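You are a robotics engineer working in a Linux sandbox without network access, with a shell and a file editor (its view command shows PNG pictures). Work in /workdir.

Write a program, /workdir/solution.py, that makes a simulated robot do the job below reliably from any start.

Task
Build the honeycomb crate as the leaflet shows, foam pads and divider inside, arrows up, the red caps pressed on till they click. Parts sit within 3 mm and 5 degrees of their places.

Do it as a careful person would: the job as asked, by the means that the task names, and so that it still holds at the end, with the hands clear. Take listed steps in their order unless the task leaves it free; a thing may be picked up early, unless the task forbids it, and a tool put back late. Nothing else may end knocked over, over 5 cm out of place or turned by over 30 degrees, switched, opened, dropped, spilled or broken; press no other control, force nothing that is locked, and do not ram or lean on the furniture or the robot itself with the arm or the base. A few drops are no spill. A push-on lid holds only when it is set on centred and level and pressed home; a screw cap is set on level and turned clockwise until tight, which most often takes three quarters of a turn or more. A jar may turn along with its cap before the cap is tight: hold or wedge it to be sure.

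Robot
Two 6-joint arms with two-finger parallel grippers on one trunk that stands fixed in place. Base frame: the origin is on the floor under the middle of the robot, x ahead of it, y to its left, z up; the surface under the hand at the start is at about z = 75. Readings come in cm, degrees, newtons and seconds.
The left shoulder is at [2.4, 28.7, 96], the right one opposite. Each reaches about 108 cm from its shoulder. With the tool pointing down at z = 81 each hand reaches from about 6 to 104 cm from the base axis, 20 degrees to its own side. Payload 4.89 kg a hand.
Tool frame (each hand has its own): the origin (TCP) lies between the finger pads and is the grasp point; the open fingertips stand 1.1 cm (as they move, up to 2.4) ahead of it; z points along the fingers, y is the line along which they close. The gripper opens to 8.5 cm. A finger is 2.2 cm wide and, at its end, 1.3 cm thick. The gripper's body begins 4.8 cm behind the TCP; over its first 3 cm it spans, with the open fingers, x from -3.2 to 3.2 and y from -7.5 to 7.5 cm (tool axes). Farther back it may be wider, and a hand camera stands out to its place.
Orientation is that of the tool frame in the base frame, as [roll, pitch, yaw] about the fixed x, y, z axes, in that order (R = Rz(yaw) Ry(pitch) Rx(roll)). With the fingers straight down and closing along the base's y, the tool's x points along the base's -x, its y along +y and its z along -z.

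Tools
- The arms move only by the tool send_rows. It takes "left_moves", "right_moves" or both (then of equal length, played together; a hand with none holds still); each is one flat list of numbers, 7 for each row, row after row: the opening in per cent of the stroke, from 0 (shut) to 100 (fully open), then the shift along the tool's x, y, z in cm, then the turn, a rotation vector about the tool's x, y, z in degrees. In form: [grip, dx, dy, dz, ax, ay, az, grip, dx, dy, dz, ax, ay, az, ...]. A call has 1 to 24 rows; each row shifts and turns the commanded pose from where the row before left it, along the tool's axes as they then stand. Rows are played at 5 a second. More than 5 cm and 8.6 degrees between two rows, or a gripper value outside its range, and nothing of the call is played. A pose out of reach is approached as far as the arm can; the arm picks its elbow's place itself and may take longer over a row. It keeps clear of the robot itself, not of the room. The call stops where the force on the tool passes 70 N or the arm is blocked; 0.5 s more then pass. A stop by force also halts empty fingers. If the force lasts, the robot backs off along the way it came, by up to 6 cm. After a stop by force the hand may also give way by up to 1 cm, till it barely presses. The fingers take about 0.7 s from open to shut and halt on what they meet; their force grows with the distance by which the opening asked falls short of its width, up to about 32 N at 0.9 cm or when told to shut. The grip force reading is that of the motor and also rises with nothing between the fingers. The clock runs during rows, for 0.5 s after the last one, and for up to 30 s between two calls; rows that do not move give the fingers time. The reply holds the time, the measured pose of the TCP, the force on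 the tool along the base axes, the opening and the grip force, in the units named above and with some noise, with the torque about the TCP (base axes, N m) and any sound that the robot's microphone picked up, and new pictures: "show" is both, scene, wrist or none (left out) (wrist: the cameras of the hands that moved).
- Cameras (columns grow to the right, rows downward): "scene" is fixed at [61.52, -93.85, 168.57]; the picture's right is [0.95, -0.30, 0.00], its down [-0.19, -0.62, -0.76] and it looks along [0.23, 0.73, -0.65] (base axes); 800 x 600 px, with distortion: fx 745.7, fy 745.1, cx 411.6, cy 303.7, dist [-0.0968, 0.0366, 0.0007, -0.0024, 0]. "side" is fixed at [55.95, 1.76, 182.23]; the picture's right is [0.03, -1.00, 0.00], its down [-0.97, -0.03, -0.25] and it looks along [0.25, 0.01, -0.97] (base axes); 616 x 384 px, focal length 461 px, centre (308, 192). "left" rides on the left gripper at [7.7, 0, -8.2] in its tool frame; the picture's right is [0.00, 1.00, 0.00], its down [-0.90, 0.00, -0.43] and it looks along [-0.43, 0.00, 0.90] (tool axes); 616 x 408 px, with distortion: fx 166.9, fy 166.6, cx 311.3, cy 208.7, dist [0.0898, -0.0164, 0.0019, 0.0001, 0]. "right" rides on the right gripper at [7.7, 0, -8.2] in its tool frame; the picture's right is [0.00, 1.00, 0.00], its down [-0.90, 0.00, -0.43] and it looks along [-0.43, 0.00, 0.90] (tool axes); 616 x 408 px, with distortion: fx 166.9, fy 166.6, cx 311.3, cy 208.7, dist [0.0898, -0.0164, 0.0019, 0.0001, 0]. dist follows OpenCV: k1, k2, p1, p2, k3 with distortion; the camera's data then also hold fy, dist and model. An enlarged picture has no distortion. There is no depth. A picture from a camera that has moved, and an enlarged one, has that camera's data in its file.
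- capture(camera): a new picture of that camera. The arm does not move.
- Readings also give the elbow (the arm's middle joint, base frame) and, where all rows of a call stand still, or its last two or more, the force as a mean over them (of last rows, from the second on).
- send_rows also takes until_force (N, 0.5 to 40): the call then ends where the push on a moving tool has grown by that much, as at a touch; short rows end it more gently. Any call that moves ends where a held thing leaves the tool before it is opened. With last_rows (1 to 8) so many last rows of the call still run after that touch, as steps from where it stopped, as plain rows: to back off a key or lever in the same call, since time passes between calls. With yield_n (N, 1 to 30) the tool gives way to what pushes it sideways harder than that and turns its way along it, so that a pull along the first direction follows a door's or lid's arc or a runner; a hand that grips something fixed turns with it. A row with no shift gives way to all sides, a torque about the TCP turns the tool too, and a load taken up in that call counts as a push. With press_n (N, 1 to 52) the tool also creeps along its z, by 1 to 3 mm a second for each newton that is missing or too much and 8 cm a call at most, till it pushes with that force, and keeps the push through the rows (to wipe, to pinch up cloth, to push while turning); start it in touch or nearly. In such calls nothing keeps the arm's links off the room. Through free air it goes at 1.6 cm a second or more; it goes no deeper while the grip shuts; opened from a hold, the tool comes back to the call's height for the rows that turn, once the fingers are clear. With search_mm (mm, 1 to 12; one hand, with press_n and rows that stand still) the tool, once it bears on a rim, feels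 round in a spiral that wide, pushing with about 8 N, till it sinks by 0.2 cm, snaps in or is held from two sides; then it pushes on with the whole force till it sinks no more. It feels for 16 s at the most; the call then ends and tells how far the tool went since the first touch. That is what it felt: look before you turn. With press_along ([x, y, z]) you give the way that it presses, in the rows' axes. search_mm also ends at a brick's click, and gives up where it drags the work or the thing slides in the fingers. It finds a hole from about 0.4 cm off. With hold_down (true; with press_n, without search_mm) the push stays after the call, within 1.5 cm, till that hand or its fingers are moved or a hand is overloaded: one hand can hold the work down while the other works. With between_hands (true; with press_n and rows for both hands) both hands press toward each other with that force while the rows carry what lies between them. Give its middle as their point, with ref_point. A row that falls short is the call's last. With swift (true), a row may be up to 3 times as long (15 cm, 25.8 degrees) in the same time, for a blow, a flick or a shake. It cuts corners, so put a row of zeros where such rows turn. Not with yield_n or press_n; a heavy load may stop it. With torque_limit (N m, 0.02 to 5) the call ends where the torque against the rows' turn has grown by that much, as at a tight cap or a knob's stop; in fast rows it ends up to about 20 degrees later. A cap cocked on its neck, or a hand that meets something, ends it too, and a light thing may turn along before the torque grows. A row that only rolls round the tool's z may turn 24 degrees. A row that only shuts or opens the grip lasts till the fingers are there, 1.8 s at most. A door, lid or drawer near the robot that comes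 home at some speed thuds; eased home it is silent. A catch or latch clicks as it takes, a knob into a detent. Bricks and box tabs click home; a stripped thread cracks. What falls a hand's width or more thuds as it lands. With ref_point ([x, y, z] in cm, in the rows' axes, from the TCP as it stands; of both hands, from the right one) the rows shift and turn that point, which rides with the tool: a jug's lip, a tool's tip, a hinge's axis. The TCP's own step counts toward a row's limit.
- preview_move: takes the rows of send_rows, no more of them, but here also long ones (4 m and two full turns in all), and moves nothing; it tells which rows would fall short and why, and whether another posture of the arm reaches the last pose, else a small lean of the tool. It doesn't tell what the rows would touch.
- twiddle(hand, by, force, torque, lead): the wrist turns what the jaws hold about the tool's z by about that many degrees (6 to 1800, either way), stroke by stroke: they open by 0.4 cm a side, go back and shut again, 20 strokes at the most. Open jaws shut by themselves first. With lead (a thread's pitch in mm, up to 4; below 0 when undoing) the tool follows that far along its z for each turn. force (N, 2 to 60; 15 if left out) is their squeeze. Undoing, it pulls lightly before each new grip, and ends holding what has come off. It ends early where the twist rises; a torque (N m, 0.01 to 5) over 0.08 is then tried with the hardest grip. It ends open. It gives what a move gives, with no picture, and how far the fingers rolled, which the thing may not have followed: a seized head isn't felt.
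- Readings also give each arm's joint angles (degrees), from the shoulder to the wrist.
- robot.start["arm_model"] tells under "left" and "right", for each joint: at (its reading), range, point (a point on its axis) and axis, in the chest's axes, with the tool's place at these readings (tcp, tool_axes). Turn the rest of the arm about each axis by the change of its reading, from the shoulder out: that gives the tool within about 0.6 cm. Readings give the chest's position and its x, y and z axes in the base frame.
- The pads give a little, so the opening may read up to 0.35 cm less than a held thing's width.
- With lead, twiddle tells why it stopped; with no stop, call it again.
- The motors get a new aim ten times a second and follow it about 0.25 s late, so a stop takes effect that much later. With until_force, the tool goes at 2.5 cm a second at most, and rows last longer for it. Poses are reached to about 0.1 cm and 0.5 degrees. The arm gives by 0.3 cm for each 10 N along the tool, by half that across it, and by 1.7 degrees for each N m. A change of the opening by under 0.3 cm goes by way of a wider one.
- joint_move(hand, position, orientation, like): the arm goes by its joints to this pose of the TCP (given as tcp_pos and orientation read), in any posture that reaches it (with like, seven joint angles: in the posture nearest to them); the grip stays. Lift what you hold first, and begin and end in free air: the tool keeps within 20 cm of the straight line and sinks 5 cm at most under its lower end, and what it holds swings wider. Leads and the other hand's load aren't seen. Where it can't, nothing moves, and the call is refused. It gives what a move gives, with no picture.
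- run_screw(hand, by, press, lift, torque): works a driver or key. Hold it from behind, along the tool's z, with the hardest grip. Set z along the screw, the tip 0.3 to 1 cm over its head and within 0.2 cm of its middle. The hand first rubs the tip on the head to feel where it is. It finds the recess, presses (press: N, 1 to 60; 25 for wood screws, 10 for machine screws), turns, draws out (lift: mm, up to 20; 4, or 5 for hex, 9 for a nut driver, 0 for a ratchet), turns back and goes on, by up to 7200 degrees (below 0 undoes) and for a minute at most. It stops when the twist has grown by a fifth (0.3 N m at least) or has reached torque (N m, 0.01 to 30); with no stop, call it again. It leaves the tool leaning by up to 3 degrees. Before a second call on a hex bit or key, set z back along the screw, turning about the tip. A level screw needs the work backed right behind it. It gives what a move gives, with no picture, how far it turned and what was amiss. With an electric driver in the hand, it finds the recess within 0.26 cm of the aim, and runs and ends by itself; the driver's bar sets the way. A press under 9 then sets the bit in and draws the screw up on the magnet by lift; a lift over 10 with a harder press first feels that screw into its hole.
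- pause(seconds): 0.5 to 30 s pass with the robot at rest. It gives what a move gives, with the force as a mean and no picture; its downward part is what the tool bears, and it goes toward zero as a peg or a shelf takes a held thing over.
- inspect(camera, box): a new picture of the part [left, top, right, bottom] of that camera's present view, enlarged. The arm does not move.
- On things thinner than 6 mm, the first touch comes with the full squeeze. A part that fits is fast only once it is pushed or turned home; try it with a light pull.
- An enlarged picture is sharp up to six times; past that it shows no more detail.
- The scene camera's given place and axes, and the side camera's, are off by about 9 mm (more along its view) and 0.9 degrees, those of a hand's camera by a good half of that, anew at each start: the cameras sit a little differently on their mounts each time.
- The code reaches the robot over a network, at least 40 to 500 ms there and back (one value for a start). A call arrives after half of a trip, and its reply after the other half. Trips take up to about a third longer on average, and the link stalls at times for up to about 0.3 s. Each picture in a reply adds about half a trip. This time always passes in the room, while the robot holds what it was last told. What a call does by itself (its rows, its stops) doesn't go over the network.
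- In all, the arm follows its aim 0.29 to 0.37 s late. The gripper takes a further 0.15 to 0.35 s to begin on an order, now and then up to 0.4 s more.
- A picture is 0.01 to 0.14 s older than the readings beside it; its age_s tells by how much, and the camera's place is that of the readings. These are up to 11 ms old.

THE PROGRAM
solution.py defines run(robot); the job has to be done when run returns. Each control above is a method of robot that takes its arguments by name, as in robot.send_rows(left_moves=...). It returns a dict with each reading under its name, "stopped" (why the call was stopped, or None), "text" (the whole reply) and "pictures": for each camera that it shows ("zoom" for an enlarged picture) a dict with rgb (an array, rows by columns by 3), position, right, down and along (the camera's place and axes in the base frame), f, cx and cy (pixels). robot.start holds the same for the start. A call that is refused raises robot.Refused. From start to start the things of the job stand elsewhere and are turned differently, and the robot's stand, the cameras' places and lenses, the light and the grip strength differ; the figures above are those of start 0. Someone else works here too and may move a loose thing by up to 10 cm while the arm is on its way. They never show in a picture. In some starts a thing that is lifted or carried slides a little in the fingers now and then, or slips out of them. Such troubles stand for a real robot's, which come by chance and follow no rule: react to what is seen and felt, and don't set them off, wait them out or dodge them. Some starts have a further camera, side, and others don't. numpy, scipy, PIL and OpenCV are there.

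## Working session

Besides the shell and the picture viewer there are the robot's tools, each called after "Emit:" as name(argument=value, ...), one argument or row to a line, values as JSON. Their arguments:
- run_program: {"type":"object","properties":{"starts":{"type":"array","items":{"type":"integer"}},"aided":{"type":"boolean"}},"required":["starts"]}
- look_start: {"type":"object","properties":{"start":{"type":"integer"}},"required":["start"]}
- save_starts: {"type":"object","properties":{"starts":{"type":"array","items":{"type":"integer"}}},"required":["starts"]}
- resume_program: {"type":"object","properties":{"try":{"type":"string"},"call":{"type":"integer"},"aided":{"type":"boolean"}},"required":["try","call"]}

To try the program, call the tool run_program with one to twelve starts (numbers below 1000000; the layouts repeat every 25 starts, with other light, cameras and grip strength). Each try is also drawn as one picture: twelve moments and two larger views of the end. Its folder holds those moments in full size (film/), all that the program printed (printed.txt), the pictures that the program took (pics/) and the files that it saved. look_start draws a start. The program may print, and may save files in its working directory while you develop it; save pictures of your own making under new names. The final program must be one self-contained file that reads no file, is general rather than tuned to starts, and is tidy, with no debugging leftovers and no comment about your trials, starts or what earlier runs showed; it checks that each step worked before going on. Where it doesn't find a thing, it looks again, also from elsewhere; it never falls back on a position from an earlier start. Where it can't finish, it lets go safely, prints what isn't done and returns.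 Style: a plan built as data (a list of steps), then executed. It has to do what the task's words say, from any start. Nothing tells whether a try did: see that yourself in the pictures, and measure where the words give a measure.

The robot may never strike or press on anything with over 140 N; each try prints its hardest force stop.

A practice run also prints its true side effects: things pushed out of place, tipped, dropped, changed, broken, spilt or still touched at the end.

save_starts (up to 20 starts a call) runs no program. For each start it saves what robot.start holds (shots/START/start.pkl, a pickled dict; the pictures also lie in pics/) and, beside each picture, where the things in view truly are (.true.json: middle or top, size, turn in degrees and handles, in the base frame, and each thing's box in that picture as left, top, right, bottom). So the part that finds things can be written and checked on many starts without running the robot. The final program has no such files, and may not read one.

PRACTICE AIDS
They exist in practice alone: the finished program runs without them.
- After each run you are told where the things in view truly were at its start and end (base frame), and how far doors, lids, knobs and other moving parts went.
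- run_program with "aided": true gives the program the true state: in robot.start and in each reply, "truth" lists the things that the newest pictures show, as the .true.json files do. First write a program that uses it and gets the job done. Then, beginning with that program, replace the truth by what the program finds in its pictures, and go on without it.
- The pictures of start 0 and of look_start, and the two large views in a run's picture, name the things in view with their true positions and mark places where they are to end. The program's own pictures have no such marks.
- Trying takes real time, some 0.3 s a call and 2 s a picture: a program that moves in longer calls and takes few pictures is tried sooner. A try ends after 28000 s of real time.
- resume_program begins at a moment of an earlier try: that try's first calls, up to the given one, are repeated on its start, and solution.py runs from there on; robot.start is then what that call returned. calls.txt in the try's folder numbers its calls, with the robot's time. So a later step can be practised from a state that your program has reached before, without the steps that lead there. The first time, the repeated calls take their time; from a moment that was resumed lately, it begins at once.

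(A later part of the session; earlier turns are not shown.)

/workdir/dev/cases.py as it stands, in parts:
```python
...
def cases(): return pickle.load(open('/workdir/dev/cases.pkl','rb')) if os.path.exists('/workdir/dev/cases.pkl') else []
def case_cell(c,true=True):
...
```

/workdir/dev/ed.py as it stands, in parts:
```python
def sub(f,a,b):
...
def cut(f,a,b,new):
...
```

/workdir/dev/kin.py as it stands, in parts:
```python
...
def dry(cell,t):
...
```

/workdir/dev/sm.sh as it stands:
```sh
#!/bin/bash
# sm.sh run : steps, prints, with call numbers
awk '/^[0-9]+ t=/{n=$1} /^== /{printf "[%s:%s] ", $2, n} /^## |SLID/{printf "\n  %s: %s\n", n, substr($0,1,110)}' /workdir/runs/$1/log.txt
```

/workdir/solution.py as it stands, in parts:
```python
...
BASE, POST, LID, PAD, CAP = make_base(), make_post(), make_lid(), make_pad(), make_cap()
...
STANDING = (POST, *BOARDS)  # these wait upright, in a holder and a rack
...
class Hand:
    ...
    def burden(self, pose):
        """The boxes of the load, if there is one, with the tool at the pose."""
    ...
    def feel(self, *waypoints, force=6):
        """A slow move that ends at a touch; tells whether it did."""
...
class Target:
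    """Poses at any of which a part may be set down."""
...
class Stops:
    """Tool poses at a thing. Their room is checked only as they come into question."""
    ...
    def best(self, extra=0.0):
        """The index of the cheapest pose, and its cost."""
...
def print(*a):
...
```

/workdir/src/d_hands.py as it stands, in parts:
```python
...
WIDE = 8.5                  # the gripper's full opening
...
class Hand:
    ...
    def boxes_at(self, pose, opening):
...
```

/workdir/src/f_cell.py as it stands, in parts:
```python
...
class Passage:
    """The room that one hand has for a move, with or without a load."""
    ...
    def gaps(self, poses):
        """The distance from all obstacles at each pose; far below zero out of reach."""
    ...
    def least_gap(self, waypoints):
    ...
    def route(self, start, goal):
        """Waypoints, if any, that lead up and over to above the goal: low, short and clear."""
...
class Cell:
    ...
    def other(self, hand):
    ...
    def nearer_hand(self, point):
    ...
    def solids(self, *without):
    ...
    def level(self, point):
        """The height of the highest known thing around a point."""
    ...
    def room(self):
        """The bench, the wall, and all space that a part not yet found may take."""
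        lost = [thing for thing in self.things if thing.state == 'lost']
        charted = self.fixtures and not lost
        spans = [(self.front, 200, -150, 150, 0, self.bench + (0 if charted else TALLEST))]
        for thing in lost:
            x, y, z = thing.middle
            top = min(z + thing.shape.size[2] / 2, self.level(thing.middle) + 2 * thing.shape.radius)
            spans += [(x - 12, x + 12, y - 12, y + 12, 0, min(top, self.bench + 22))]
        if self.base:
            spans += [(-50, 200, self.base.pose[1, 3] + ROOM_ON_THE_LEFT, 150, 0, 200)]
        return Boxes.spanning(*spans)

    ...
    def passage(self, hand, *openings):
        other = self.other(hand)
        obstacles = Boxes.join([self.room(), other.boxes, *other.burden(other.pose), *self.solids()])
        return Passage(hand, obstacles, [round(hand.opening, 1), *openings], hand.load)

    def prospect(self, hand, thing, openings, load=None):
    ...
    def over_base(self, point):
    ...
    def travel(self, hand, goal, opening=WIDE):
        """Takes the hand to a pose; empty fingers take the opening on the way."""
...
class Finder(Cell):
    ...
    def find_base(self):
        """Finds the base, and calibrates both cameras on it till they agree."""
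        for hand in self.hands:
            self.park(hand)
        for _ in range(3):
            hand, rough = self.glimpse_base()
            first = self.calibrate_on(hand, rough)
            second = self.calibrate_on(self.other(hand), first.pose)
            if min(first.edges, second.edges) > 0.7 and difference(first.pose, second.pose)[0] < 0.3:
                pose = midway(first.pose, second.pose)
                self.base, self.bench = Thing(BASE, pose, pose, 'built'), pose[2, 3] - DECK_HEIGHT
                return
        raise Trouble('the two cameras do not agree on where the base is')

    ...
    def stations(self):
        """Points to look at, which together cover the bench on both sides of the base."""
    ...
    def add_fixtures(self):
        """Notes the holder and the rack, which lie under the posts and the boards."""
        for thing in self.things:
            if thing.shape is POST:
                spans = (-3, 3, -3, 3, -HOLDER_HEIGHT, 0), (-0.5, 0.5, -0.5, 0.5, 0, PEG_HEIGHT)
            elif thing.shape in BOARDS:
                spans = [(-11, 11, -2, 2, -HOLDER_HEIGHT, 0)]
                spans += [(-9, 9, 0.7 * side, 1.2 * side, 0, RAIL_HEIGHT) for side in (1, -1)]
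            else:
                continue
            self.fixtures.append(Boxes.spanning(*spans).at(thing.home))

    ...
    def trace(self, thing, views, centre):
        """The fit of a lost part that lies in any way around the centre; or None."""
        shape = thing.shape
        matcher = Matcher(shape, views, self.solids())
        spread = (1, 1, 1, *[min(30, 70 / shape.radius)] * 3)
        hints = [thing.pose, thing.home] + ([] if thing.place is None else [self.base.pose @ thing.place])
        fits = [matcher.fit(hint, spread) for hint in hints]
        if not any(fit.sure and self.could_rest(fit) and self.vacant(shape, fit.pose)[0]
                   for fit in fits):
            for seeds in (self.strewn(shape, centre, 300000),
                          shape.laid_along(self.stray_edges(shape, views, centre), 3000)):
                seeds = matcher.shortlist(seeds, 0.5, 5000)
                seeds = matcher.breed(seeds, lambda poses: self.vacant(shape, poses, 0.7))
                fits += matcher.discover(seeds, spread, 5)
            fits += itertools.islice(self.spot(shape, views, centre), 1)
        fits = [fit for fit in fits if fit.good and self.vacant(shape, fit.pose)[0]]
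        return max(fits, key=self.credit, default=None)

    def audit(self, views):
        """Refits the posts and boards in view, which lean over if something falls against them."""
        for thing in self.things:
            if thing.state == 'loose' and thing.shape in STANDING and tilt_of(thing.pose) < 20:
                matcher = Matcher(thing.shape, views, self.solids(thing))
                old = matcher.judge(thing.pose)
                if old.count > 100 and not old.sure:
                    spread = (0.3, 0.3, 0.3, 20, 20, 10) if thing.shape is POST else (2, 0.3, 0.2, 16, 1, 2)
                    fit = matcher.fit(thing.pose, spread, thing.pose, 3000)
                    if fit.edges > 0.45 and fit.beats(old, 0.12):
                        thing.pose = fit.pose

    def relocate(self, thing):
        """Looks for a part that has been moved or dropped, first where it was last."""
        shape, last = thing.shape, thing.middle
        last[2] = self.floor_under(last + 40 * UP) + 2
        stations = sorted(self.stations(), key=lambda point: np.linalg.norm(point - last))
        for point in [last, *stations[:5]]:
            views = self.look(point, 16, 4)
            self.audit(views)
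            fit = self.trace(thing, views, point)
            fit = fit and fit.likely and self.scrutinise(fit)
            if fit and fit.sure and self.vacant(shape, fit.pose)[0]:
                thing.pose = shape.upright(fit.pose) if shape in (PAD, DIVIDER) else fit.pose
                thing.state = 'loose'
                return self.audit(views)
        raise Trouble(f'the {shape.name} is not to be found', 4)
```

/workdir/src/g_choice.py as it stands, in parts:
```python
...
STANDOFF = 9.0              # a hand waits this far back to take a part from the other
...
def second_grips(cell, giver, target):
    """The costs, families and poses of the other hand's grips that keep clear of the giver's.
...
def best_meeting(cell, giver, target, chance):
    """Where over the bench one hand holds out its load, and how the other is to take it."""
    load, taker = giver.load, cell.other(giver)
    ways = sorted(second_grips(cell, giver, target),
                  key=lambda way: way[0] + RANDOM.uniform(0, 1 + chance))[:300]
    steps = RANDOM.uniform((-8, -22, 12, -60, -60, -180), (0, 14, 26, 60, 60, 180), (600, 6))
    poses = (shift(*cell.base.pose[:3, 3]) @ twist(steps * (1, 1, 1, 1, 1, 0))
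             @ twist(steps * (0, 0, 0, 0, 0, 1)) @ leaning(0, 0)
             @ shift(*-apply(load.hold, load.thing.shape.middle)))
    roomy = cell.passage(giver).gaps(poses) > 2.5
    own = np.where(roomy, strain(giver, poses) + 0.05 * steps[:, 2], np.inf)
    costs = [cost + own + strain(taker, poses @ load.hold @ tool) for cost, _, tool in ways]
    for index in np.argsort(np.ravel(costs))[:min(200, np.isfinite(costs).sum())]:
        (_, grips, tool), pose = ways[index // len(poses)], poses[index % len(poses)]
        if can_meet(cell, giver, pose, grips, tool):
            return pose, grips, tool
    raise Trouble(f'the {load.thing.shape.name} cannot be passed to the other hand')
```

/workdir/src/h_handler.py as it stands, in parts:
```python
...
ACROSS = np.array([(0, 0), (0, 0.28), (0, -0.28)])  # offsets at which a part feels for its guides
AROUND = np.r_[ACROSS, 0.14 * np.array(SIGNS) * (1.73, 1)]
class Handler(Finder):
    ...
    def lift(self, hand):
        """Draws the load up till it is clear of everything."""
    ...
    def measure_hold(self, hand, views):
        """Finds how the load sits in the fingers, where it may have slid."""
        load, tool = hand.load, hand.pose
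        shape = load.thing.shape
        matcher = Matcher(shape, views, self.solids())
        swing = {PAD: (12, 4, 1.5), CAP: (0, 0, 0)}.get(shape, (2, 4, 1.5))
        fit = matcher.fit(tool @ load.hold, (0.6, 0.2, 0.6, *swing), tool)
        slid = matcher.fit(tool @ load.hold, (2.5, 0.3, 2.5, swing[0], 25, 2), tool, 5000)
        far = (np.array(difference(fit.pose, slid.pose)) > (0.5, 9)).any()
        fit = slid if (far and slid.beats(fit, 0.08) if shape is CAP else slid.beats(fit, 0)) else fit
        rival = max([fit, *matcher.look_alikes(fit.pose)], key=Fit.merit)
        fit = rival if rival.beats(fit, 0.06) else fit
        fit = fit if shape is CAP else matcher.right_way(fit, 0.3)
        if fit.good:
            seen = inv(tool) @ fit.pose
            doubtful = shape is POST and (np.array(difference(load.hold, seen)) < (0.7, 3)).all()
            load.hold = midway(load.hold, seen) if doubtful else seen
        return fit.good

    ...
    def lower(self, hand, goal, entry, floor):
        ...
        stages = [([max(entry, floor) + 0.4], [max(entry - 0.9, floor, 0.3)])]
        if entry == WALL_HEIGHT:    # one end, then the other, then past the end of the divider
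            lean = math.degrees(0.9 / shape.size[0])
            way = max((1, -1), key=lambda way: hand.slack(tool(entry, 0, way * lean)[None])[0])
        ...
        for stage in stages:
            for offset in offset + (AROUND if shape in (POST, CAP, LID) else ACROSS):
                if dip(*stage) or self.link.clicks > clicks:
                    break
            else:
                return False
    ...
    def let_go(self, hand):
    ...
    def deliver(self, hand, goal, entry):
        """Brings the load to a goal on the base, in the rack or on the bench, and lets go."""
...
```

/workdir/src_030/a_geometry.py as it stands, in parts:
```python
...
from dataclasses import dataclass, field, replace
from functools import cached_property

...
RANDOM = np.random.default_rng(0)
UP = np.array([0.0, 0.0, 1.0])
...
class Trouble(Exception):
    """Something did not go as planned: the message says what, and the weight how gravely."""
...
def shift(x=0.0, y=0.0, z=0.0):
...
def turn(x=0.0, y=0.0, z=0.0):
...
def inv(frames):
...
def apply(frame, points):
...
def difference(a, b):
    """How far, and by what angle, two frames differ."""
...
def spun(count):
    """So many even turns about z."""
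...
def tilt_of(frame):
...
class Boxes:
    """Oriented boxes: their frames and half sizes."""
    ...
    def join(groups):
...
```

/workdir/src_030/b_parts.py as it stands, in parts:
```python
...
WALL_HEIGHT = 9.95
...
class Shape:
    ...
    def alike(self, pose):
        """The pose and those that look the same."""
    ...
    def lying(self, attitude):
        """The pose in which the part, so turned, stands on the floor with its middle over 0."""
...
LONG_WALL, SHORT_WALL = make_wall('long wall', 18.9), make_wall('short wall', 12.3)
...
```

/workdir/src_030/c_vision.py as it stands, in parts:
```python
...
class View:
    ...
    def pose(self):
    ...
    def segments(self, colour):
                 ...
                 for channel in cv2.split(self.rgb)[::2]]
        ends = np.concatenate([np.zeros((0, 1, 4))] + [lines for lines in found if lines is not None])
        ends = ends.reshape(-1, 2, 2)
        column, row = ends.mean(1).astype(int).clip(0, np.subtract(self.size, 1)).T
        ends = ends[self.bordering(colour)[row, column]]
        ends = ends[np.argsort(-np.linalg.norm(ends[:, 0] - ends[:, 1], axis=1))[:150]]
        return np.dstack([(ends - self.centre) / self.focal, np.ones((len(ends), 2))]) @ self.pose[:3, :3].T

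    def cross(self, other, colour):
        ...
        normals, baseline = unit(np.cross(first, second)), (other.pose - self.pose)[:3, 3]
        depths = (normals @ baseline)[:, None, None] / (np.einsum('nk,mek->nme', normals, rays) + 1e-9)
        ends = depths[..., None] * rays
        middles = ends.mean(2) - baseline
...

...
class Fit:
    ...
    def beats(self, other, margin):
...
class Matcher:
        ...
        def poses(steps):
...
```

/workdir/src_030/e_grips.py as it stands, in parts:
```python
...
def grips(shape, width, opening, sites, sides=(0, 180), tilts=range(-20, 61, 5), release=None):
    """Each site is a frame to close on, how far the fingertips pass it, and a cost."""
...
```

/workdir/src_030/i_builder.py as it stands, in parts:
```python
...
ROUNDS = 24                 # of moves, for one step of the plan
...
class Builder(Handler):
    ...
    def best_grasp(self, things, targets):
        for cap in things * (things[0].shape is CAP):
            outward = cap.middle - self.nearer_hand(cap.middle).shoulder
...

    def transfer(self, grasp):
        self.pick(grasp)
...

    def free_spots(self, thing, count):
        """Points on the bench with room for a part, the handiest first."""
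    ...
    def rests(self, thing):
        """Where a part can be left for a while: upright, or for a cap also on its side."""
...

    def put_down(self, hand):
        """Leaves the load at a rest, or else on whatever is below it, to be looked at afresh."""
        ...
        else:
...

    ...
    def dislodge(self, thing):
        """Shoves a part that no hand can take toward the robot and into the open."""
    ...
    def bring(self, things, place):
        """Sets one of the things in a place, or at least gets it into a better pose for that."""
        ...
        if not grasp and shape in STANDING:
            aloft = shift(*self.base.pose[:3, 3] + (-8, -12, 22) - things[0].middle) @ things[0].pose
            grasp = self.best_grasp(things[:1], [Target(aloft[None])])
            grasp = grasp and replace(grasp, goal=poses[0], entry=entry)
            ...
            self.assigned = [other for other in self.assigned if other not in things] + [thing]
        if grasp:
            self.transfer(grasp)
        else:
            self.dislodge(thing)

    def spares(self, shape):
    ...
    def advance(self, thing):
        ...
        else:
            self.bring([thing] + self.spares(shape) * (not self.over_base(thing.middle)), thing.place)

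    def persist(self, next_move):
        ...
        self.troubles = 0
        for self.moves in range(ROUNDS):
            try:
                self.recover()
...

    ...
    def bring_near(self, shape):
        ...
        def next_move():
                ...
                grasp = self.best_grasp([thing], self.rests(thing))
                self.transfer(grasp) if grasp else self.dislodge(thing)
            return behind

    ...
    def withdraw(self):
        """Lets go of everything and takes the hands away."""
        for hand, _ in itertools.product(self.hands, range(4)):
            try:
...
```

```bash
cd /workdir; cat > /tmp/e3.py <<'E'
exec(open('/workdir/dev/ed.py').read())
cut('src/i_builder.py',"    def put_down(self, hand):","        for thing in self.things:\n            if thing.state == 'lost':",'''    def shelve(self, hand):
        """Leaves the load at the handiest rest."""
        load, thing = hand.load, hand.load.thing
        for target in self.rests(thing):
            stops = Stops(self, hand, thing, target.poses @ inv(load.hold),
                          (load.width, load.release))
            index, cost = stops.best(RANDOM.uniform(0, self.chance, len(target.poses)))
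            if cost < np.inf or thing.shape in STANDING:
                self.lift(hand)
                return self.deliver(hand, target.poses[index], target.entry)

    def lay_down(self, hand):
        """Lowers the load onto the bench just as it is held."""
        thing = hand.load.thing
        for spot in [*self.free_spots(thing, 8), thing.home[:3, 3]]:
            way = spot - apply(hand.pose @ hand.load.hold, thing.shape.middle)
            above = shift(*way + (thing.shape.radius + 6) * UP) @ hand.pose
            if self.passage(hand).route(hand.pose, above):
                self.travel(hand, above)
                break
        if apply(hand.pose @ hand.load.hold, thing.shape.middle)[0] > self.front + 6:
            hand.feel(shift(z=self.bench - hand.pose[2, 3]) @ hand.pose, force=4)
            self.let_go(hand)

    def empty_hands(self):
        """Puts down whatever is held, to be looked at afresh."""
        things = [hand.load.thing for hand in self.hands if hand.load]
        for way in (self.shelve, self.shelve, self.lay_down, self.lay_down):
            for hand in self.hands:
                if hand.load:
                    with suppress(Trouble):
                        way(hand)
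        for thing in things:
            if thing.state == 'held':
                raise Trouble(f'the {thing.shape.name} cannot be put down', 2)
            thing.state = 'lost'

    def recover(self):
        """Empties the hands, finds what has gone astray, and sees if the crate has suffered."""
        self.empty_hands()
''')
cut('src/i_builder.py',"        for hand, _ in itertools.product(self.hands, range(4)):","\n\n# -----",'''        steps = [self.empty_hands, *[partial(self.park, hand) for hand in self.hands * 2]]
        for step in steps:
            try:
                step()
            except Trouble as trouble:
                print(trouble)
''')
sub('src/a_geometry.py',"import cached_property","import cached_property, partial")
cut('src/i_builder.py',"        for cap in things * (things[0].shape is CAP):","    def transfer(",'''        for thing in things:
            if thing.shape is CAP:
                self.orient(thing)
        return best_grasp(self, things, targets, self.chance)

    def orient(self, cap):
        """Of a round cap's poses, takes the one from which the grips lean a useful way."""
        outward = cap.middle - self.nearer_hand(cap.middle).shoulder
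        outward = apply(turn(z=RANDOM.normal(0, 30 * self.chance)), outward * (1, 1, 0))
        way = -UP if abs(cap.pose[2, 2]) < 0.9 else outward
        spins = cap.pose @ spun(360)
        cap.pose = spins[np.argmax(spins[:, :3, 0] @ way)]

''')
sub('src/i_builder.py',"""            self.bring([thing] + self.spares(shape) * (not self.over_base(thing.middle)), thing.place)""","""            others = [] if self.over_base(thing.middle) else self.spares(shape)
            self.bring([thing, *others], thing.place)""")
sub('src/i_builder.py',"""        for self.moves in range(ROUNDS):
            try:""","""        for moves in range(ROUNDS):
            self.moves = moves
            try:""")
sub('src/i_builder.py',"""            aloft = shift(*self.base.pose[:3, 3] + (-8, -12, 22) - things[0].middle) @ things[0].pose
            grasp = self.best_grasp(things[:1], [Target(aloft[None])])""","""            aloft = self.base.pose[:3, 3] + (-8, -12, 22) - things[0].middle
            grasp = self.best_grasp(things[:1], [Target(shift(*aloft) @ things[0].pose[None])])""")
sub('src/i_builder.py',"""                self.transfer(grasp) if grasp else self.dislodge(thing)
""","""                if grasp:
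                    self.transfer(grasp)
                else:
                    self.dislodge(thing)
""")
sub('src/h_handler.py',"""            for offset in offset + (AROUND if shape in (POST, CAP, LID) else ACROSS):
""","""            trials = offset + (AROUND if shape in (POST, CAP, LID) else ACROSS)
            for offset in trials:
""")
sub('src/h_handler.py',"""        far = (np.array(difference(fit.pose, slid.pose)) > (0.5, 9)).any()
        fit = slid if (far and slid.beats(fit, 0.08) if shape is CAP else slid.beats(fit, 0)) else fit
""","""        if shape is not CAP:
            fit = max(fit, slid, key=Fit.merit)
        elif np.greater(difference(fit.pose, slid.pose), (0.5, 9)).any() and slid.beats(fit, 0.08):
            fit = slid
""")
sub('src/h_handler.py',"(np.array(difference(load.hold, seen)) < (0.7, 3)).all()","np.less(difference(load.hold, seen), (0.7, 3)).all()")
sub('src/c_vision.py',"""        ends = np.concatenate([np.zeros((0, 1, 4))] + [lines for lines in found if lines is not None])
        ends = ends.reshape(-1, 2, 2)
""","""        found = [np.zeros((0, 1, 4))] + [lines for lines in found if lines is not None]
        ends = np.concatenate(found).reshape(-1, 2, 2)
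""")
sub('src/c_vision.py',"""        return np.dstack([(ends - self.centre) / self.focal, np.ones((len(ends), 2))]) @ self.pose[:3, :3].T
""","""        rays = np.dstack([(ends - self.centre) / self.focal, np.ones((len(ends), 2))])
        return rays @ self.pose[:3, :3].T
""")
sub('src/c_vision.py',"""        depths = (normals @ baseline)[:, None, None] / (np.einsum('nk,mek->nme', normals, rays) + 1e-9)
""","""        rates = np.einsum('nk,mek->nme', normals, rays) + 1e-9
        depths = (normals @ baseline)[:, None, None] / rates
""")
sub('src/f_cell.py',"""            top = min(z + thing.shape.size[2] / 2, self.level(thing.middle) + 2 * thing.shape.radius)
            spans += [(x - 12, x + 12, y - 12, y + 12, 0, min(top, self.bench + 22))]
""","""            top = min(z + thing.shape.size[2] / 2, self.bench + 22,
                      self.level(thing.middle) + 2 * thing.shape.radius)
            spans += [(x - 12, x + 12, y - 12, y + 12, 0, top)]
""")
sub('src/f_cell.py',"""        obstacles = Boxes.join([self.room(), other.boxes, *other.burden(other.pose), *self.solids()])
        return Passage(hand, obstacles, [round(hand.opening, 1), *openings], hand.load)
""","""        obstacles = [self.room(), other.boxes, *other.burden(other.pose), *self.solids()]
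        return Passage(hand, Boxes.join(obstacles), [round(hand.opening, 1), *openings], hand.load)
""")
sub('src/f_cell.py',"""            if min(first.edges, second.edges) > 0.7 and difference(first.pose, second.pose)[0] < 0.3:
""","""            apart, _ = difference(first.pose, second.pose)
            if min(first.edges, second.edges) > 0.7 and apart < 0.3:
""")
sub('src/f_cell.py',"""        hints = [thing.pose, thing.home] + ([] if thing.place is None else [self.base.pose @ thing.place])
""","""        hints = [thing.pose, thing.home]
        if thing.place is not None:
            hints.append(self.base.pose @ thing.place)
""")
sub('src/f_cell.py',"""                    spread = (0.3, 0.3, 0.3, 20, 20, 10) if thing.shape is POST else (2, 0.3, 0.2, 16, 1, 2)
""","""                    spread = {POST: (0.3, 0.3, 0.3, 20, 20, 10)}.get(thing.shape,
                                                                     (2, 0.3, 0.2, 16, 1, 2))
""")
sub('src/f_cell.py',"for point in [last, *stations[:5]]:","for point in [last, last, *stations[:5]]:")
E
python3 /tmp/e3.py; dev/build.sh final; awk 'length>100{print FILENAME": "FNR}' src/*.py; python3 -m pyflakes solution.py 2>&1 | head; (python3 dev/kin2.py board 1 6 > /tmp/kb.txt 2>&1 &) ; timeout 500 python3 dev/kin2.py post 1 8; cat /tmp/kb.txt
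```

```text
2389 solution.py
src/c_vision.py: 89
src/c_vision.py: 94
src/c_vision.py: 100
src/f_cell.py: 138
src/f_cell.py: 155
src/f_cell.py: 294
src/f_cell.py: 436
src/f_cell.py: 456
src/h_handler.py: 107
src/i_builder.py: 160
src/i_builder.py: 208
python3.13: No module named pyflakes
[91.  4. 77.] roll 270 yaw 112 l w3.1 z8.2 tilt5 | r w1.0 z12.9 tilt57 | set r floor 0.0 3
[101.  10.  77.] roll 0 yaw 175 l w3.1 z8.8 tilt20 | r w1.0 z12.9 tilt36 | set r floor 0.0 3
[97. -5. 77.] roll 0 yaw -136 r w3.1 z9.2 tilt35 | set r floor 0.0 0
[ 97. -24.  77.] roll 270 yaw -114 r w3.1 z8.2 tilt5 | l w3.1 z10.6 tilt77 | set l floor 0.0 2
[98. -0. 77.] roll 270 yaw -149 r w3.1 z9.0 tilt25 | l w1.0 z12.8 tilt68 | set l floor 0.0 4
[94. 11. 77.] roll 0 yaw 113 l w3.1 z8.2 tilt5 | r w1.0 z12.9 tilt48 | set r floor 0.0 3
[ 97. -19.  77.] roll 0 yaw -178 r w3.1 z8.0 tilt35 | set r floor 0.0 0
[ 98. -15.  77.] roll 0 yaw 83 r w1.0 z12.1 tilt41 | set r floor 0.0 1
[ 77. -25.  85.] long wall -90 r w1.0 z9.1 tilt55 | set r floor 0.0 3
[ 74. -25.  86.] divider 90 r w1.0 z7.7 tilt55 | set r floor 0.0 1
[ 73. -25.  86.] divider 90 r w1.0 z7.5 tilt50 | set r floor 0.0 1
[ 73. -25.  80.] divider 180  0
[ 76. -25.  85.] long wall -90 r w1.0 z9.1 tilt55 | set r floor 0.0 1
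[ 70. -24.  81.] short wall 180 r w1.0 z0.0 tilt0 | !! the short wall cannot be passed to the other hand 3Traceback (most recent call last):
  File "/tmp/e3.py", line 43, in <module>
    cut('src/i_builder.py',"        for hand, _ in itertools.product(self.hands, range(4)):","\n\n# -----",'''        steps = [self.empty_hands, *[partial(self.park, hand) for hand in self.hands * 2]]
    ~~~^^^^^^^^^^^^^^^^^^^^^^^^^^^^^^^^^^^^^^^^^^^^^^^^^^^^^^^^^^^^^^^^^^^^^^^^^^^^^^^^^^^^^^^^^^^^^^^^^^^^^^^^^^^^^^^^^^^^^^^^^^^^^^^^^^^^^^^^^^^^^^^^^^^^^^^^^^^^^^^^^^^^^^^^^^^^^^^^^^^^^^^^^^^^^^^^^
            for step in steps:
            ^^^^^^^^^^^^^^^^^^
    ...<3 lines>...
                    print(trouble)
                    ^^^^^^^^^^^^^^
    ''')
    ^^^^
  File "<string>", line 4, in cut
ValueError: substring not found
```

```bash
cd /workdir; python3 - <<'E'
s=open('/tmp/e3.py').read()
i=s.index("cut('src/i_builder.py',\"        for hand, _ in")
s="exec(open('/workdir/dev/ed.py').read())\n"+s[i:].replace('"\\n\\n# -----",','None,',1).replace("                print(trouble)\n'''","                print(trouble)\n\n\n'''",1)
exec(s)
E
dev/build.sh final; awk 'length>100{print FILENAME": "FNR}' src/*.py; tail -22 src/i_builder.py
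cat > /tmp/k3.py <<'E'
exec(open('/workdir/dev/kin.py').read())
R,cell,t=case_cell(cases()[13]); 
for i in (4,13,20):
  R,cell,t=case_cell(cases()[i])
  if t.shape is SHORT_WALL: break
t.pose=t.home@t.shape.lying(turn(y=180))
import collections
cm=can_meet; cnt=collections.Counter()
def can_meet(cell, giver, pose, grips, tool):
    load, taker = giver.load, cell.other(giver)
    fixed, taking = [cell.room(), *cell.solids()], pose @ load.hold @ tool
    waiting, leaving = taking @ shift(z=-STANDOFF), pose @ shift(z=-STANDOFF)
    def passage(hand, opening, *obstacles): return Passage(hand, Boxes.join(fixed + list(obstacles)), [opening])
    giving, held = giver.boxes_at(pose, load.release), taker.boxes_at(taking, grips.width)
    a=passage(taker, grips.opening, giving).least_gap([waiting, taking]); b=passage(giver, load.release, held).least_gap([pose, leaving])
    r=cm(cell,giver,pose,grips,tool)
    cnt[('slack' if a<-50 else a>.6,'slack' if b<-50 else b>.6,bool(r))]+=1
    return r
print(dry(cell,t)); print(cnt)
E
python3 /tmp/k3.py
```

```text
2407 solution.py
                    self.transfer(grasp)
                else:
                    self.dislodge(thing)
            return behind

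        self.persist(next_move)

    def check(self):
        """Looks over the crate and puts right what has moved."""
        self.shaken = True
        self.persist(lambda: False)

    def withdraw(self):
        """Lets go of everything and takes the hands away."""
        steps = [self.empty_hands, *[partial(self.park, hand) for hand in self.hands * 2]]
        for step in steps:
            try:
                step()
            except Trouble as trouble:
                print(trouble)


('r w1.0 z0.0 tilt0 | !! the short wall cannot be passed to the other hand', 4)
Counter({(np.False_, np.True_, False): 163, ('slack', np.True_, False): 34, ('slack', 'slack', False): 3})
```

```bash
cd /workdir; cat > /tmp/e4.py <<'E'
exec(open('/workdir/dev/ed.py').read())
cut('src/g_choice.py',"    for index in np.argsort(np.ravel(costs))","    raise Trouble(f'the {load.thing.shape.name} cannot be passed",'''    order = np.argsort(np.ravel(costs))[:min(20000, np.isfinite(costs).sum())]
    passage = Passage(taker, Boxes.join([cell.room(), *cell.solids()]), [WIDE])
    for batch in np.array_split(order, 40):
        offers = [(poses[index % len(poses)], *ways[index // len(poses)][1:]) for index in batch]
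        takings = np.reshape([pose @ load.hold @ tool for pose, _, tool in offers], (-1, 4, 4))
        room = np.minimum(passage.gaps(takings), passage.gaps(takings @ shift(z=-STANDOFF)))
        for offer in itertools.islice(itertools.compress(offers, room > 1.5), 8):
            if can_meet(cell, giver, *offer):
                return offer
''')
E
python3 /tmp/e4.py; python3 /tmp/k3.py;  python3 dev/kin2.py board 2 8
```

```text
('r w1.0 z0.0 tilt0 | l w1.0 z9.1 tilt90 | set l floor 0.0', 5)
Counter({(np.True_, np.True_, True): 1})
[ 70. -24.  82.] short wall 90 l w1.0 z8.7 tilt40 | set l floor 5.9 1
[ 76. -25.  81.] long wall 180 r w1.0 z0.0 tilt2 | !! the long wall cannot be passed to the other hand 5
[ 77. -25.  85.] long wall -90 r w1.0 z9.1 tilt55 | set r floor 0.0 3
[ 69. -24.  82.] short wall 90 l w1.0 z8.7 tilt40 | set l floor 5.9 1
[ 76. -25.  85.] long wall 90 r w1.0 z9.1 tilt55 | set r floor 0.0 1
[ 73. -25.  86.] divider -90 r w1.0 z7.5 tilt50 | set r floor 0.0 1
[ 70. -24.  82.] short wall -90 r w1.0 z10.9 tilt65 | set r floor 0.0 1
[ 70. -24.  82.] short wall -90 r w1.0 z10.9 tilt65 | set r floor 0.0 1
```

```bash
cd /workdir; sed -i 's/if t.shape is SHORT_WALL: break/if t.shape is LONG_WALL: break/' /tmp/k3.py; cat >> /tmp/k3.py <<'E'
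h=[h for h in cell.hands if h.load][0]
target=Target(t.shape.alike(cell.base.pose@t.place),WALL_HEIGHT)
w=sorted(second_grips(cell,h,target),key=lambda w:w[0]); print(len(w),[round(x[0],1) for x in w[::len(w)//30]])
print([ (x[2][:3,3].round(0),round(180-tilt_of(x[2]))) for x in w[:300:20]])
E
python3 /tmp/k3.py
```

```text
('r w1.0 z0.0 tilt0 | l w1.0 z9.5 tilt120 | set l floor 0.0', 10)
Counter({(np.True_, np.True_, True): 1})Traceback (most recent call last):
  File "/tmp/k3.py", line 20, in <module>
    h=[h for h in cell.hands if h.load][0]
      ~~~~~~~~~~~~~~~~~~~~~~~~~~~~~~~~~^^^
IndexError: list index out of range
```

```bash
cd /workdir; sed -i 's/RANDOM.uniform((-8, -22, 12, -60, -60, -180), (0, 14, 26, 60, 60, 180), (600, 6))/RANDOM.uniform((-8, -22, 12, -75, -75, -180), (0, 14, 26, 75, 75, 180), (800, 6))/' src/g_choice.py; dev/build.sh; cat dev/hov.py >> solution.py
```

```text
2513 solution.py
```

Emit:
run_program(
  starts=[64,65,66,67],
  aided=true,
)

```text
start 64: the program ran to its end; ended at 1978 s after 929 calls; force stops 0; side effects: none; picture: runs/031_start64/film.png
truly, at the start (base frame, cm): corner post middle [90.5, -16.0, 82.1], turned -90.0 degrees; corner post middle [90.5, -20.0, 82.1], turned 0.0 degrees; corner post middle [89.5, -25.0, 82.1], turned 90.0 degrees; corner post middle [89.5, -31.0, 82.1], turned 180.0 degrees; short wall middle [66.4, -24.5, 80.8], turned -90.0 degrees; short wall middle [69.7, -24.5, 80.8], turned -90.0 degrees; white divider middle [73.0, -24.5, 80.0], turned -90.0 degrees; long wall middle [76.3, -24.5, 80.8], turned -90.0 degrees; long wall middle [79.6, -24.5, 80.8], turned -90.0 degrees; foam pad middle [89.2, 31.0, 76.0], turned -89.0 degrees; foam pad middle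 [97.5, 28.5, 76.0], turned -88.0 degrees; crate lid middle [73.6, 38.1, 77.2], turned -101.0 degrees; corner cap middle [90.5, 14.8, 75.9], turned 1.0 degrees; corner cap middle [92.7, 9.8, 75.9], turned -15.0 degrees; corner cap middle [90.1, 2.6, 75.9], turned -2.0 degrees; corner cap middle [96.1, 0.4, 75.9], turned -23.0 degrees
truly, at the end (base frame, cm): corner post middle [81.9, 14.0, 86.6], turned 179.0 degrees; corner post middle [68.6, -5.9, 86.6], turned 0.0 degrees; corner post middle [81.9, -5.9, 86.6], turned 90.0 degrees; corner post middle [68.6, 14.0, 86.6], turned -90.0 degrees; short wall middle [75.2, -6.4, 85.3], turned 0.0 degrees; short wall middle [75.2, 14.6, 85.3], turned 0.0 degrees; white divider middle [75.3, 4.1, 84.5], turned -90.0 degrees; long wall middle [68.0, 4.1, 85.3], turned 90.0 degrees; long wall middle [82.4, 4.0, 85.3], turned -90.0 degrees; foam pad middle [79.0, 4.0, 81.3], turned -90.0 degrees; foam pad middle [71.8, 4.0, 81.3], turned -90.0 degrees; crate lid middle [75.3, 4.0, 92.5], turned -90.0 degrees; corner cap middle [68.0, 14.6, 92.7], turned -18.0 degrees; corner cap middle [82.4, 14.5, 92.7], turned -21.0 degrees; corner cap middle [68.0, -6.4, 92.7], turned -11.0 degrees; corner cap middle [82.5, -6.5, 92.7], turned -23.0 degrees
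the left hand was stopped on its way; trying again
the short wall is not where it was; trying again
the short wall is not where it was; trying again
the short wall is not where it was; trying again
The crate is built.
calls 929 pictures 236 cpu 154 clock 1977.5 wall 1450 threads 2

start 65: the program ran to its end; ended at 2025 s after 842 calls; force stops 0; side effects: none; picture: runs/031_start65/film.png
truly, at the start (base frame, cm): corner post middle [90.5, -16.0, 82.1], turned -90.0 degrees; corner post middle [90.5, -20.0, 82.1], turned 0.0 degrees; corner post middle [89.5, -25.0, 82.1], turned 90.0 degrees; corner post middle [89.5, -31.0, 82.1], turned 180.0 degrees; short wall middle [66.4, -24.5, 80.8], turned -90.0 degrees; short wall middle [69.7, -24.5, 80.8], turned -90.0 degrees; white divider middle [73.0, -24.5, 80.0], turned -90.0 degrees; long wall middle [76.3, -24.5, 80.8], turned -90.0 degrees; long wall middle [79.6, -24.5, 80.8], turned -90.0 degrees; foam pad middle [89.3, 28.2, 76.0], turned -87.0 degrees; foam pad middle [96.6, 29.1, 76.0], turned -91.0 degrees; crate lid middle [73.7, 36.8, 77.2], turned -82.0 degrees; corner cap middle [94.3, 16.3, 75.9], turned -9.0 degrees; corner cap middle [90.8, 11.2, 75.9], turned 4.0 degrees; corner cap middle [90.0, -0.6, 75.9], turned 0.0 degrees; corner cap middle [96.8, -0.3, 75.9], turned 33.0 degrees
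truly, at the end (base frame, cm): corner post middle [81.7, -6.0, 86.6], turned 90.0 degrees; corner post middle [68.5, -6.1, 86.6], turned -1.0 degrees; corner post middle [81.8, 13.9, 86.6], turned -180.0 degrees; corner post middle [68.4, 13.8, 86.6], turned -91.0 degrees; short wall middle [75.1, -6.6, 85.3], turned 0.0 degrees; short wall middle [75.1, 14.4, 85.3], turned 0.0 degrees; white divider middle [75.1, 3.9, 84.5], turned -90.0 degrees; long wall middle [67.9, 3.9, 85.3], turned -90.0 degrees; long wall middle [82.3, 3.9, 85.3], turned -90.0 degrees; foam pad middle [78.8, 3.9, 81.3], turned -90.0 degrees; foam pad middle [71.5, 3.9, 81.3], turned -90.0 degrees; crate lid middle [75.1, 3.9, 92.5], turned -90.0 degrees; corner cap middle [82.3, 14.4, 92.7], turned 9.0 degrees; corner cap middle [67.9, 14.4, 92.7], turned -11.0 degrees; corner cap middle [67.9, -6.6, 92.7], turned 9.0 degrees; corner cap middle [82.3, -6.6, 92.7], turned 53.0 degrees
the short wall is not where it was; trying again
The crate is built.
calls 842 pictures 207 cpu 137 clock 2024.9 wall 1456 threads 2

start 66: the program ran to its end; ended at 1820 s after 813 calls; force stops 0; side effects: none; picture: runs/031_start66/film.png
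truly, at the start (base frame, cm): corner post middle [90.5, -16.0, 82.1], turned -90.0 degrees; corner post middle [90.5, -20.0, 82.1], turned 0.0 degrees; corner post middle [89.5, -25.0, 82.1], turned 90.0 degrees; corner post middle [89.5, -31.0, 82.1], turned 180.0 degrees; short wall middle [66.4, -24.5, 80.8], turned -90.0 degrees; short wall middle [69.7, -24.5, 80.8], turned -90.0 degrees; white divider middle [73.0, -24.5, 80.0], turned -90.0 degrees; long wall middle [76.3, -24.5, 80.8], turned -90.0 degrees; long wall middle [79.6, -24.5, 80.8], turned -90.0 degrees; foam pad middle [88.8, 32.0, 76.0], turned -83.0 degrees; foam pad middle [97.0, 31.0, 76.0], turned -90.0 degrees; crate lid middle [72.1, 34.1, 77.2], turned -90.0 degrees; corner cap middle [90.1, 12.0, 75.9], turned 20.0 degrees; corner cap middle [95.9, 5.9, 75.9], turned -19.0 degrees; corner cap middle [91.6, -0.5, 75.9], turned -2.0 degrees; corner cap middle [91.3, -6.3, 75.9], turned -15.0 degrees
truly, at the end (base frame, cm): corner post middle [81.7, 13.9, 86.6], turned -180.0 degrees; corner post middle [68.5, -6.1, 86.6], turned -2.0 degrees; corner post middle [81.8, -6.0, 86.6], turned 92.0 degrees; corner post middle [68.4, 13.8, 86.6], turned -89.0 degrees; short wall middle [75.1, -6.7, 85.3], turned 0.0 degrees; short wall middle [75.1, 14.5, 85.3], turned 0.0 degrees; white divider middle [75.1, 3.8, 84.5], turned -90.0 degrees; long wall middle [68.0, 3.9, 85.3], turned -90.0 degrees; long wall middle [82.3, 3.9, 85.3], turned -90.0 degrees; foam pad middle [78.8, 4.0, 81.3], turned -90.0 degrees; foam pad middle [71.5, 4.0, 81.3], turned -90.0 degrees; crate lid middle [75.1, 3.9, 92.5], turned -90.0 degrees; corner cap middle [82.3, 14.5, 92.7], turned 15.0 degrees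; corner cap middle [67.9, 14.4, 92.7], turned -31.0 degrees; corner cap middle [67.9, -6.6, 92.7], turned 63.0 degrees; corner cap middle [82.4, -6.6, 92.7], turned 164.0 degrees
  #163 left [92.37, 21.48, 82.35] [0.8 0.1 0.7] stopped in row 13 (left hand): the held thing left the tool; the comma []
the cap slipped out of the fingers; trying again
  #663 left [73.89, 17.77, 101.79] [ 0.4  0.5 -0.6] stopped in row 16 (left hand): the held thing left the tool; the comma ['heard: thud']
the lid slipped out of the fingers; trying again
The crate is built.
calls 813 pictures 198 cpu 165 clock 1820.0 wall 1354 threads 2

start 67: the program ran to its end; ended at 1793 s after 793 calls; force stops 0; side effects: none; picture: runs/031_start67/film.png
truly, at the start (base frame, cm): corner post middle [90.5, -16.0, 82.1], turned -90.0 degrees; corner post middle [90.5, -20.0, 82.1], turned 0.0 degrees; corner post middle [89.5, -25.0, 82.1], turned 90.0 degrees; corner post middle [89.5, -31.0, 82.1], turned 180.0 degrees; short wall middle [66.4, -24.5, 80.8], turned -90.0 degrees; short wall middle [69.7, -24.5, 80.8], turned -90.0 degrees; white divider middle [73.0, -24.5, 80.0], turned -90.0 degrees; long wall middle [76.3, -24.5, 80.8], turned -90.0 degrees; long wall middle [79.6, -24.5, 80.8], turned -90.0 degrees; foam pad middle [89.2, 28.9, 76.0], turned -97.0 degrees; foam pad middle [97.8, 31.8, 76.0], turned -100.0 degrees; crate lid middle [73.6, 34.3, 77.2], turned -85.0 degrees; corner cap middle [92.0, 14.1, 75.9], turned -1.0 degrees; corner cap middle [93.8, 7.5, 75.9], turned -25.0 degrees; corner cap middle [93.4, 1.6, 75.9], turned 24.0 degrees; corner cap middle [90.1, -4.8, 75.9], turned -26.0 degrees
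truly, at the end (base frame, cm): corner post middle [82.0, 13.8, 86.6], turned -179.0 degrees; corner post middle [68.7, -6.0, 86.6], turned 0.0 degrees; corner post middle [82.0, -6.1, 86.6], turned 90.0 degrees; corner post middle [68.7, 13.9, 86.6], turned -90.0 degrees; short wall middle [75.3, -6.5, 85.3], turned 180.0 degrees; short wall middle [75.3, 14.4, 85.3], turned 0.0 degrees; white divider middle [75.3, 4.0, 84.5], turned -90.0 degrees; long wall middle [68.1, 4.0, 85.3], turned -90.0 degrees; long wall middle [82.5, 3.9, 85.3], turned -90.0 degrees; foam pad middle [79.0, 3.9, 81.3], turned -90.0 degrees; foam pad middle [71.5, 4.1, 81.3], turned -90.0 degrees; crate lid middle [75.4, 3.9, 92.5], turned -90.0 degrees; corner cap middle [68.1, 14.4, 92.7], turned -9.0 degrees; corner cap middle [82.5, 14.4, 92.7], turned -41.0 degrees; corner cap middle [82.5, -6.6, 92.7], turned 4.0 degrees; corner cap middle [68.1, -6.6, 92.7], turned -25.0 degrees
The crate is built.
calls 793 pictures 181 cpu 123 clock 1793.2 wall 1298 threads 2
```

```bash
cd /workdir; dev/sm.sh 031_start64 | grep -v HANDOVER | cut -c1-150 | tail -32; dev/sm.sh 031_start65 | grep -v "HANDOVER\|## now" | cut -c1-150
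```

```text
  381: ## now right width 3.06 tool [  0.03   0.55   8.73 180.     0.    -0.  ]
[9:391] 

  418: ## now left width 0.98 tool [ 10.45   0.     7.65 180.   -50.   180.  ]
[10:438] [11:446] 

  473: ## now left width 0.99 tool [  5.99  -0.     9.39 180.    25.    -0.  ]
[12:490] 

  509: ## the left hand was stopped on its way; trying again
[13:587] [14:595] 
  599: ## the short wall is not where it was; trying again

  625: ## the short wall is not where it was; trying again


  677: ## now left width 1.01 tool [  4.94   0.    -0.83   0.   -30.     0.  ]


  696: ## now right width 0.99 tool [  3.06  -0.     9.47 180.    15.    -0.  ]
[15:713] 
  717: ## the short wall is not where it was; trying again


  770: ## now left width 0.99 tool [  5.79   0.    -0.03   0.   -60.     0.  ]


  789: ## now right width 0.98 tool [ -2.4    0.     9.55 180.     0.    -0.  ]
[16:807] [17:816] [18:833] [19:856] [20:876] [21:897] [22:918] 
  926: ## The crate is built.

  929: ## calls 929 pictures 236 cpu 154 clock 1977.5 wall 1450 threads 2
[0:] [1:32] [2:102] [3:122] 
  133:    hold pad True 0.09 4.3 SLID
[4:141] [5:214] 

[6:256] 



[7:310] 

[8:350] 



[9:407] 

[10:444] [11:453] 

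[12:495] 

[13:541] [14:550] 
  554: ## the short wall is not where it was; trying again




[15:647] 



[16:712] [17:721] [18:741] [19:763] [20:782] [21:806] [22:829] 
  838: ## The crate is built.

  842: ## calls 842 pictures 207 cpu 137 clock 2024.9 wall 1456 threads 2
```

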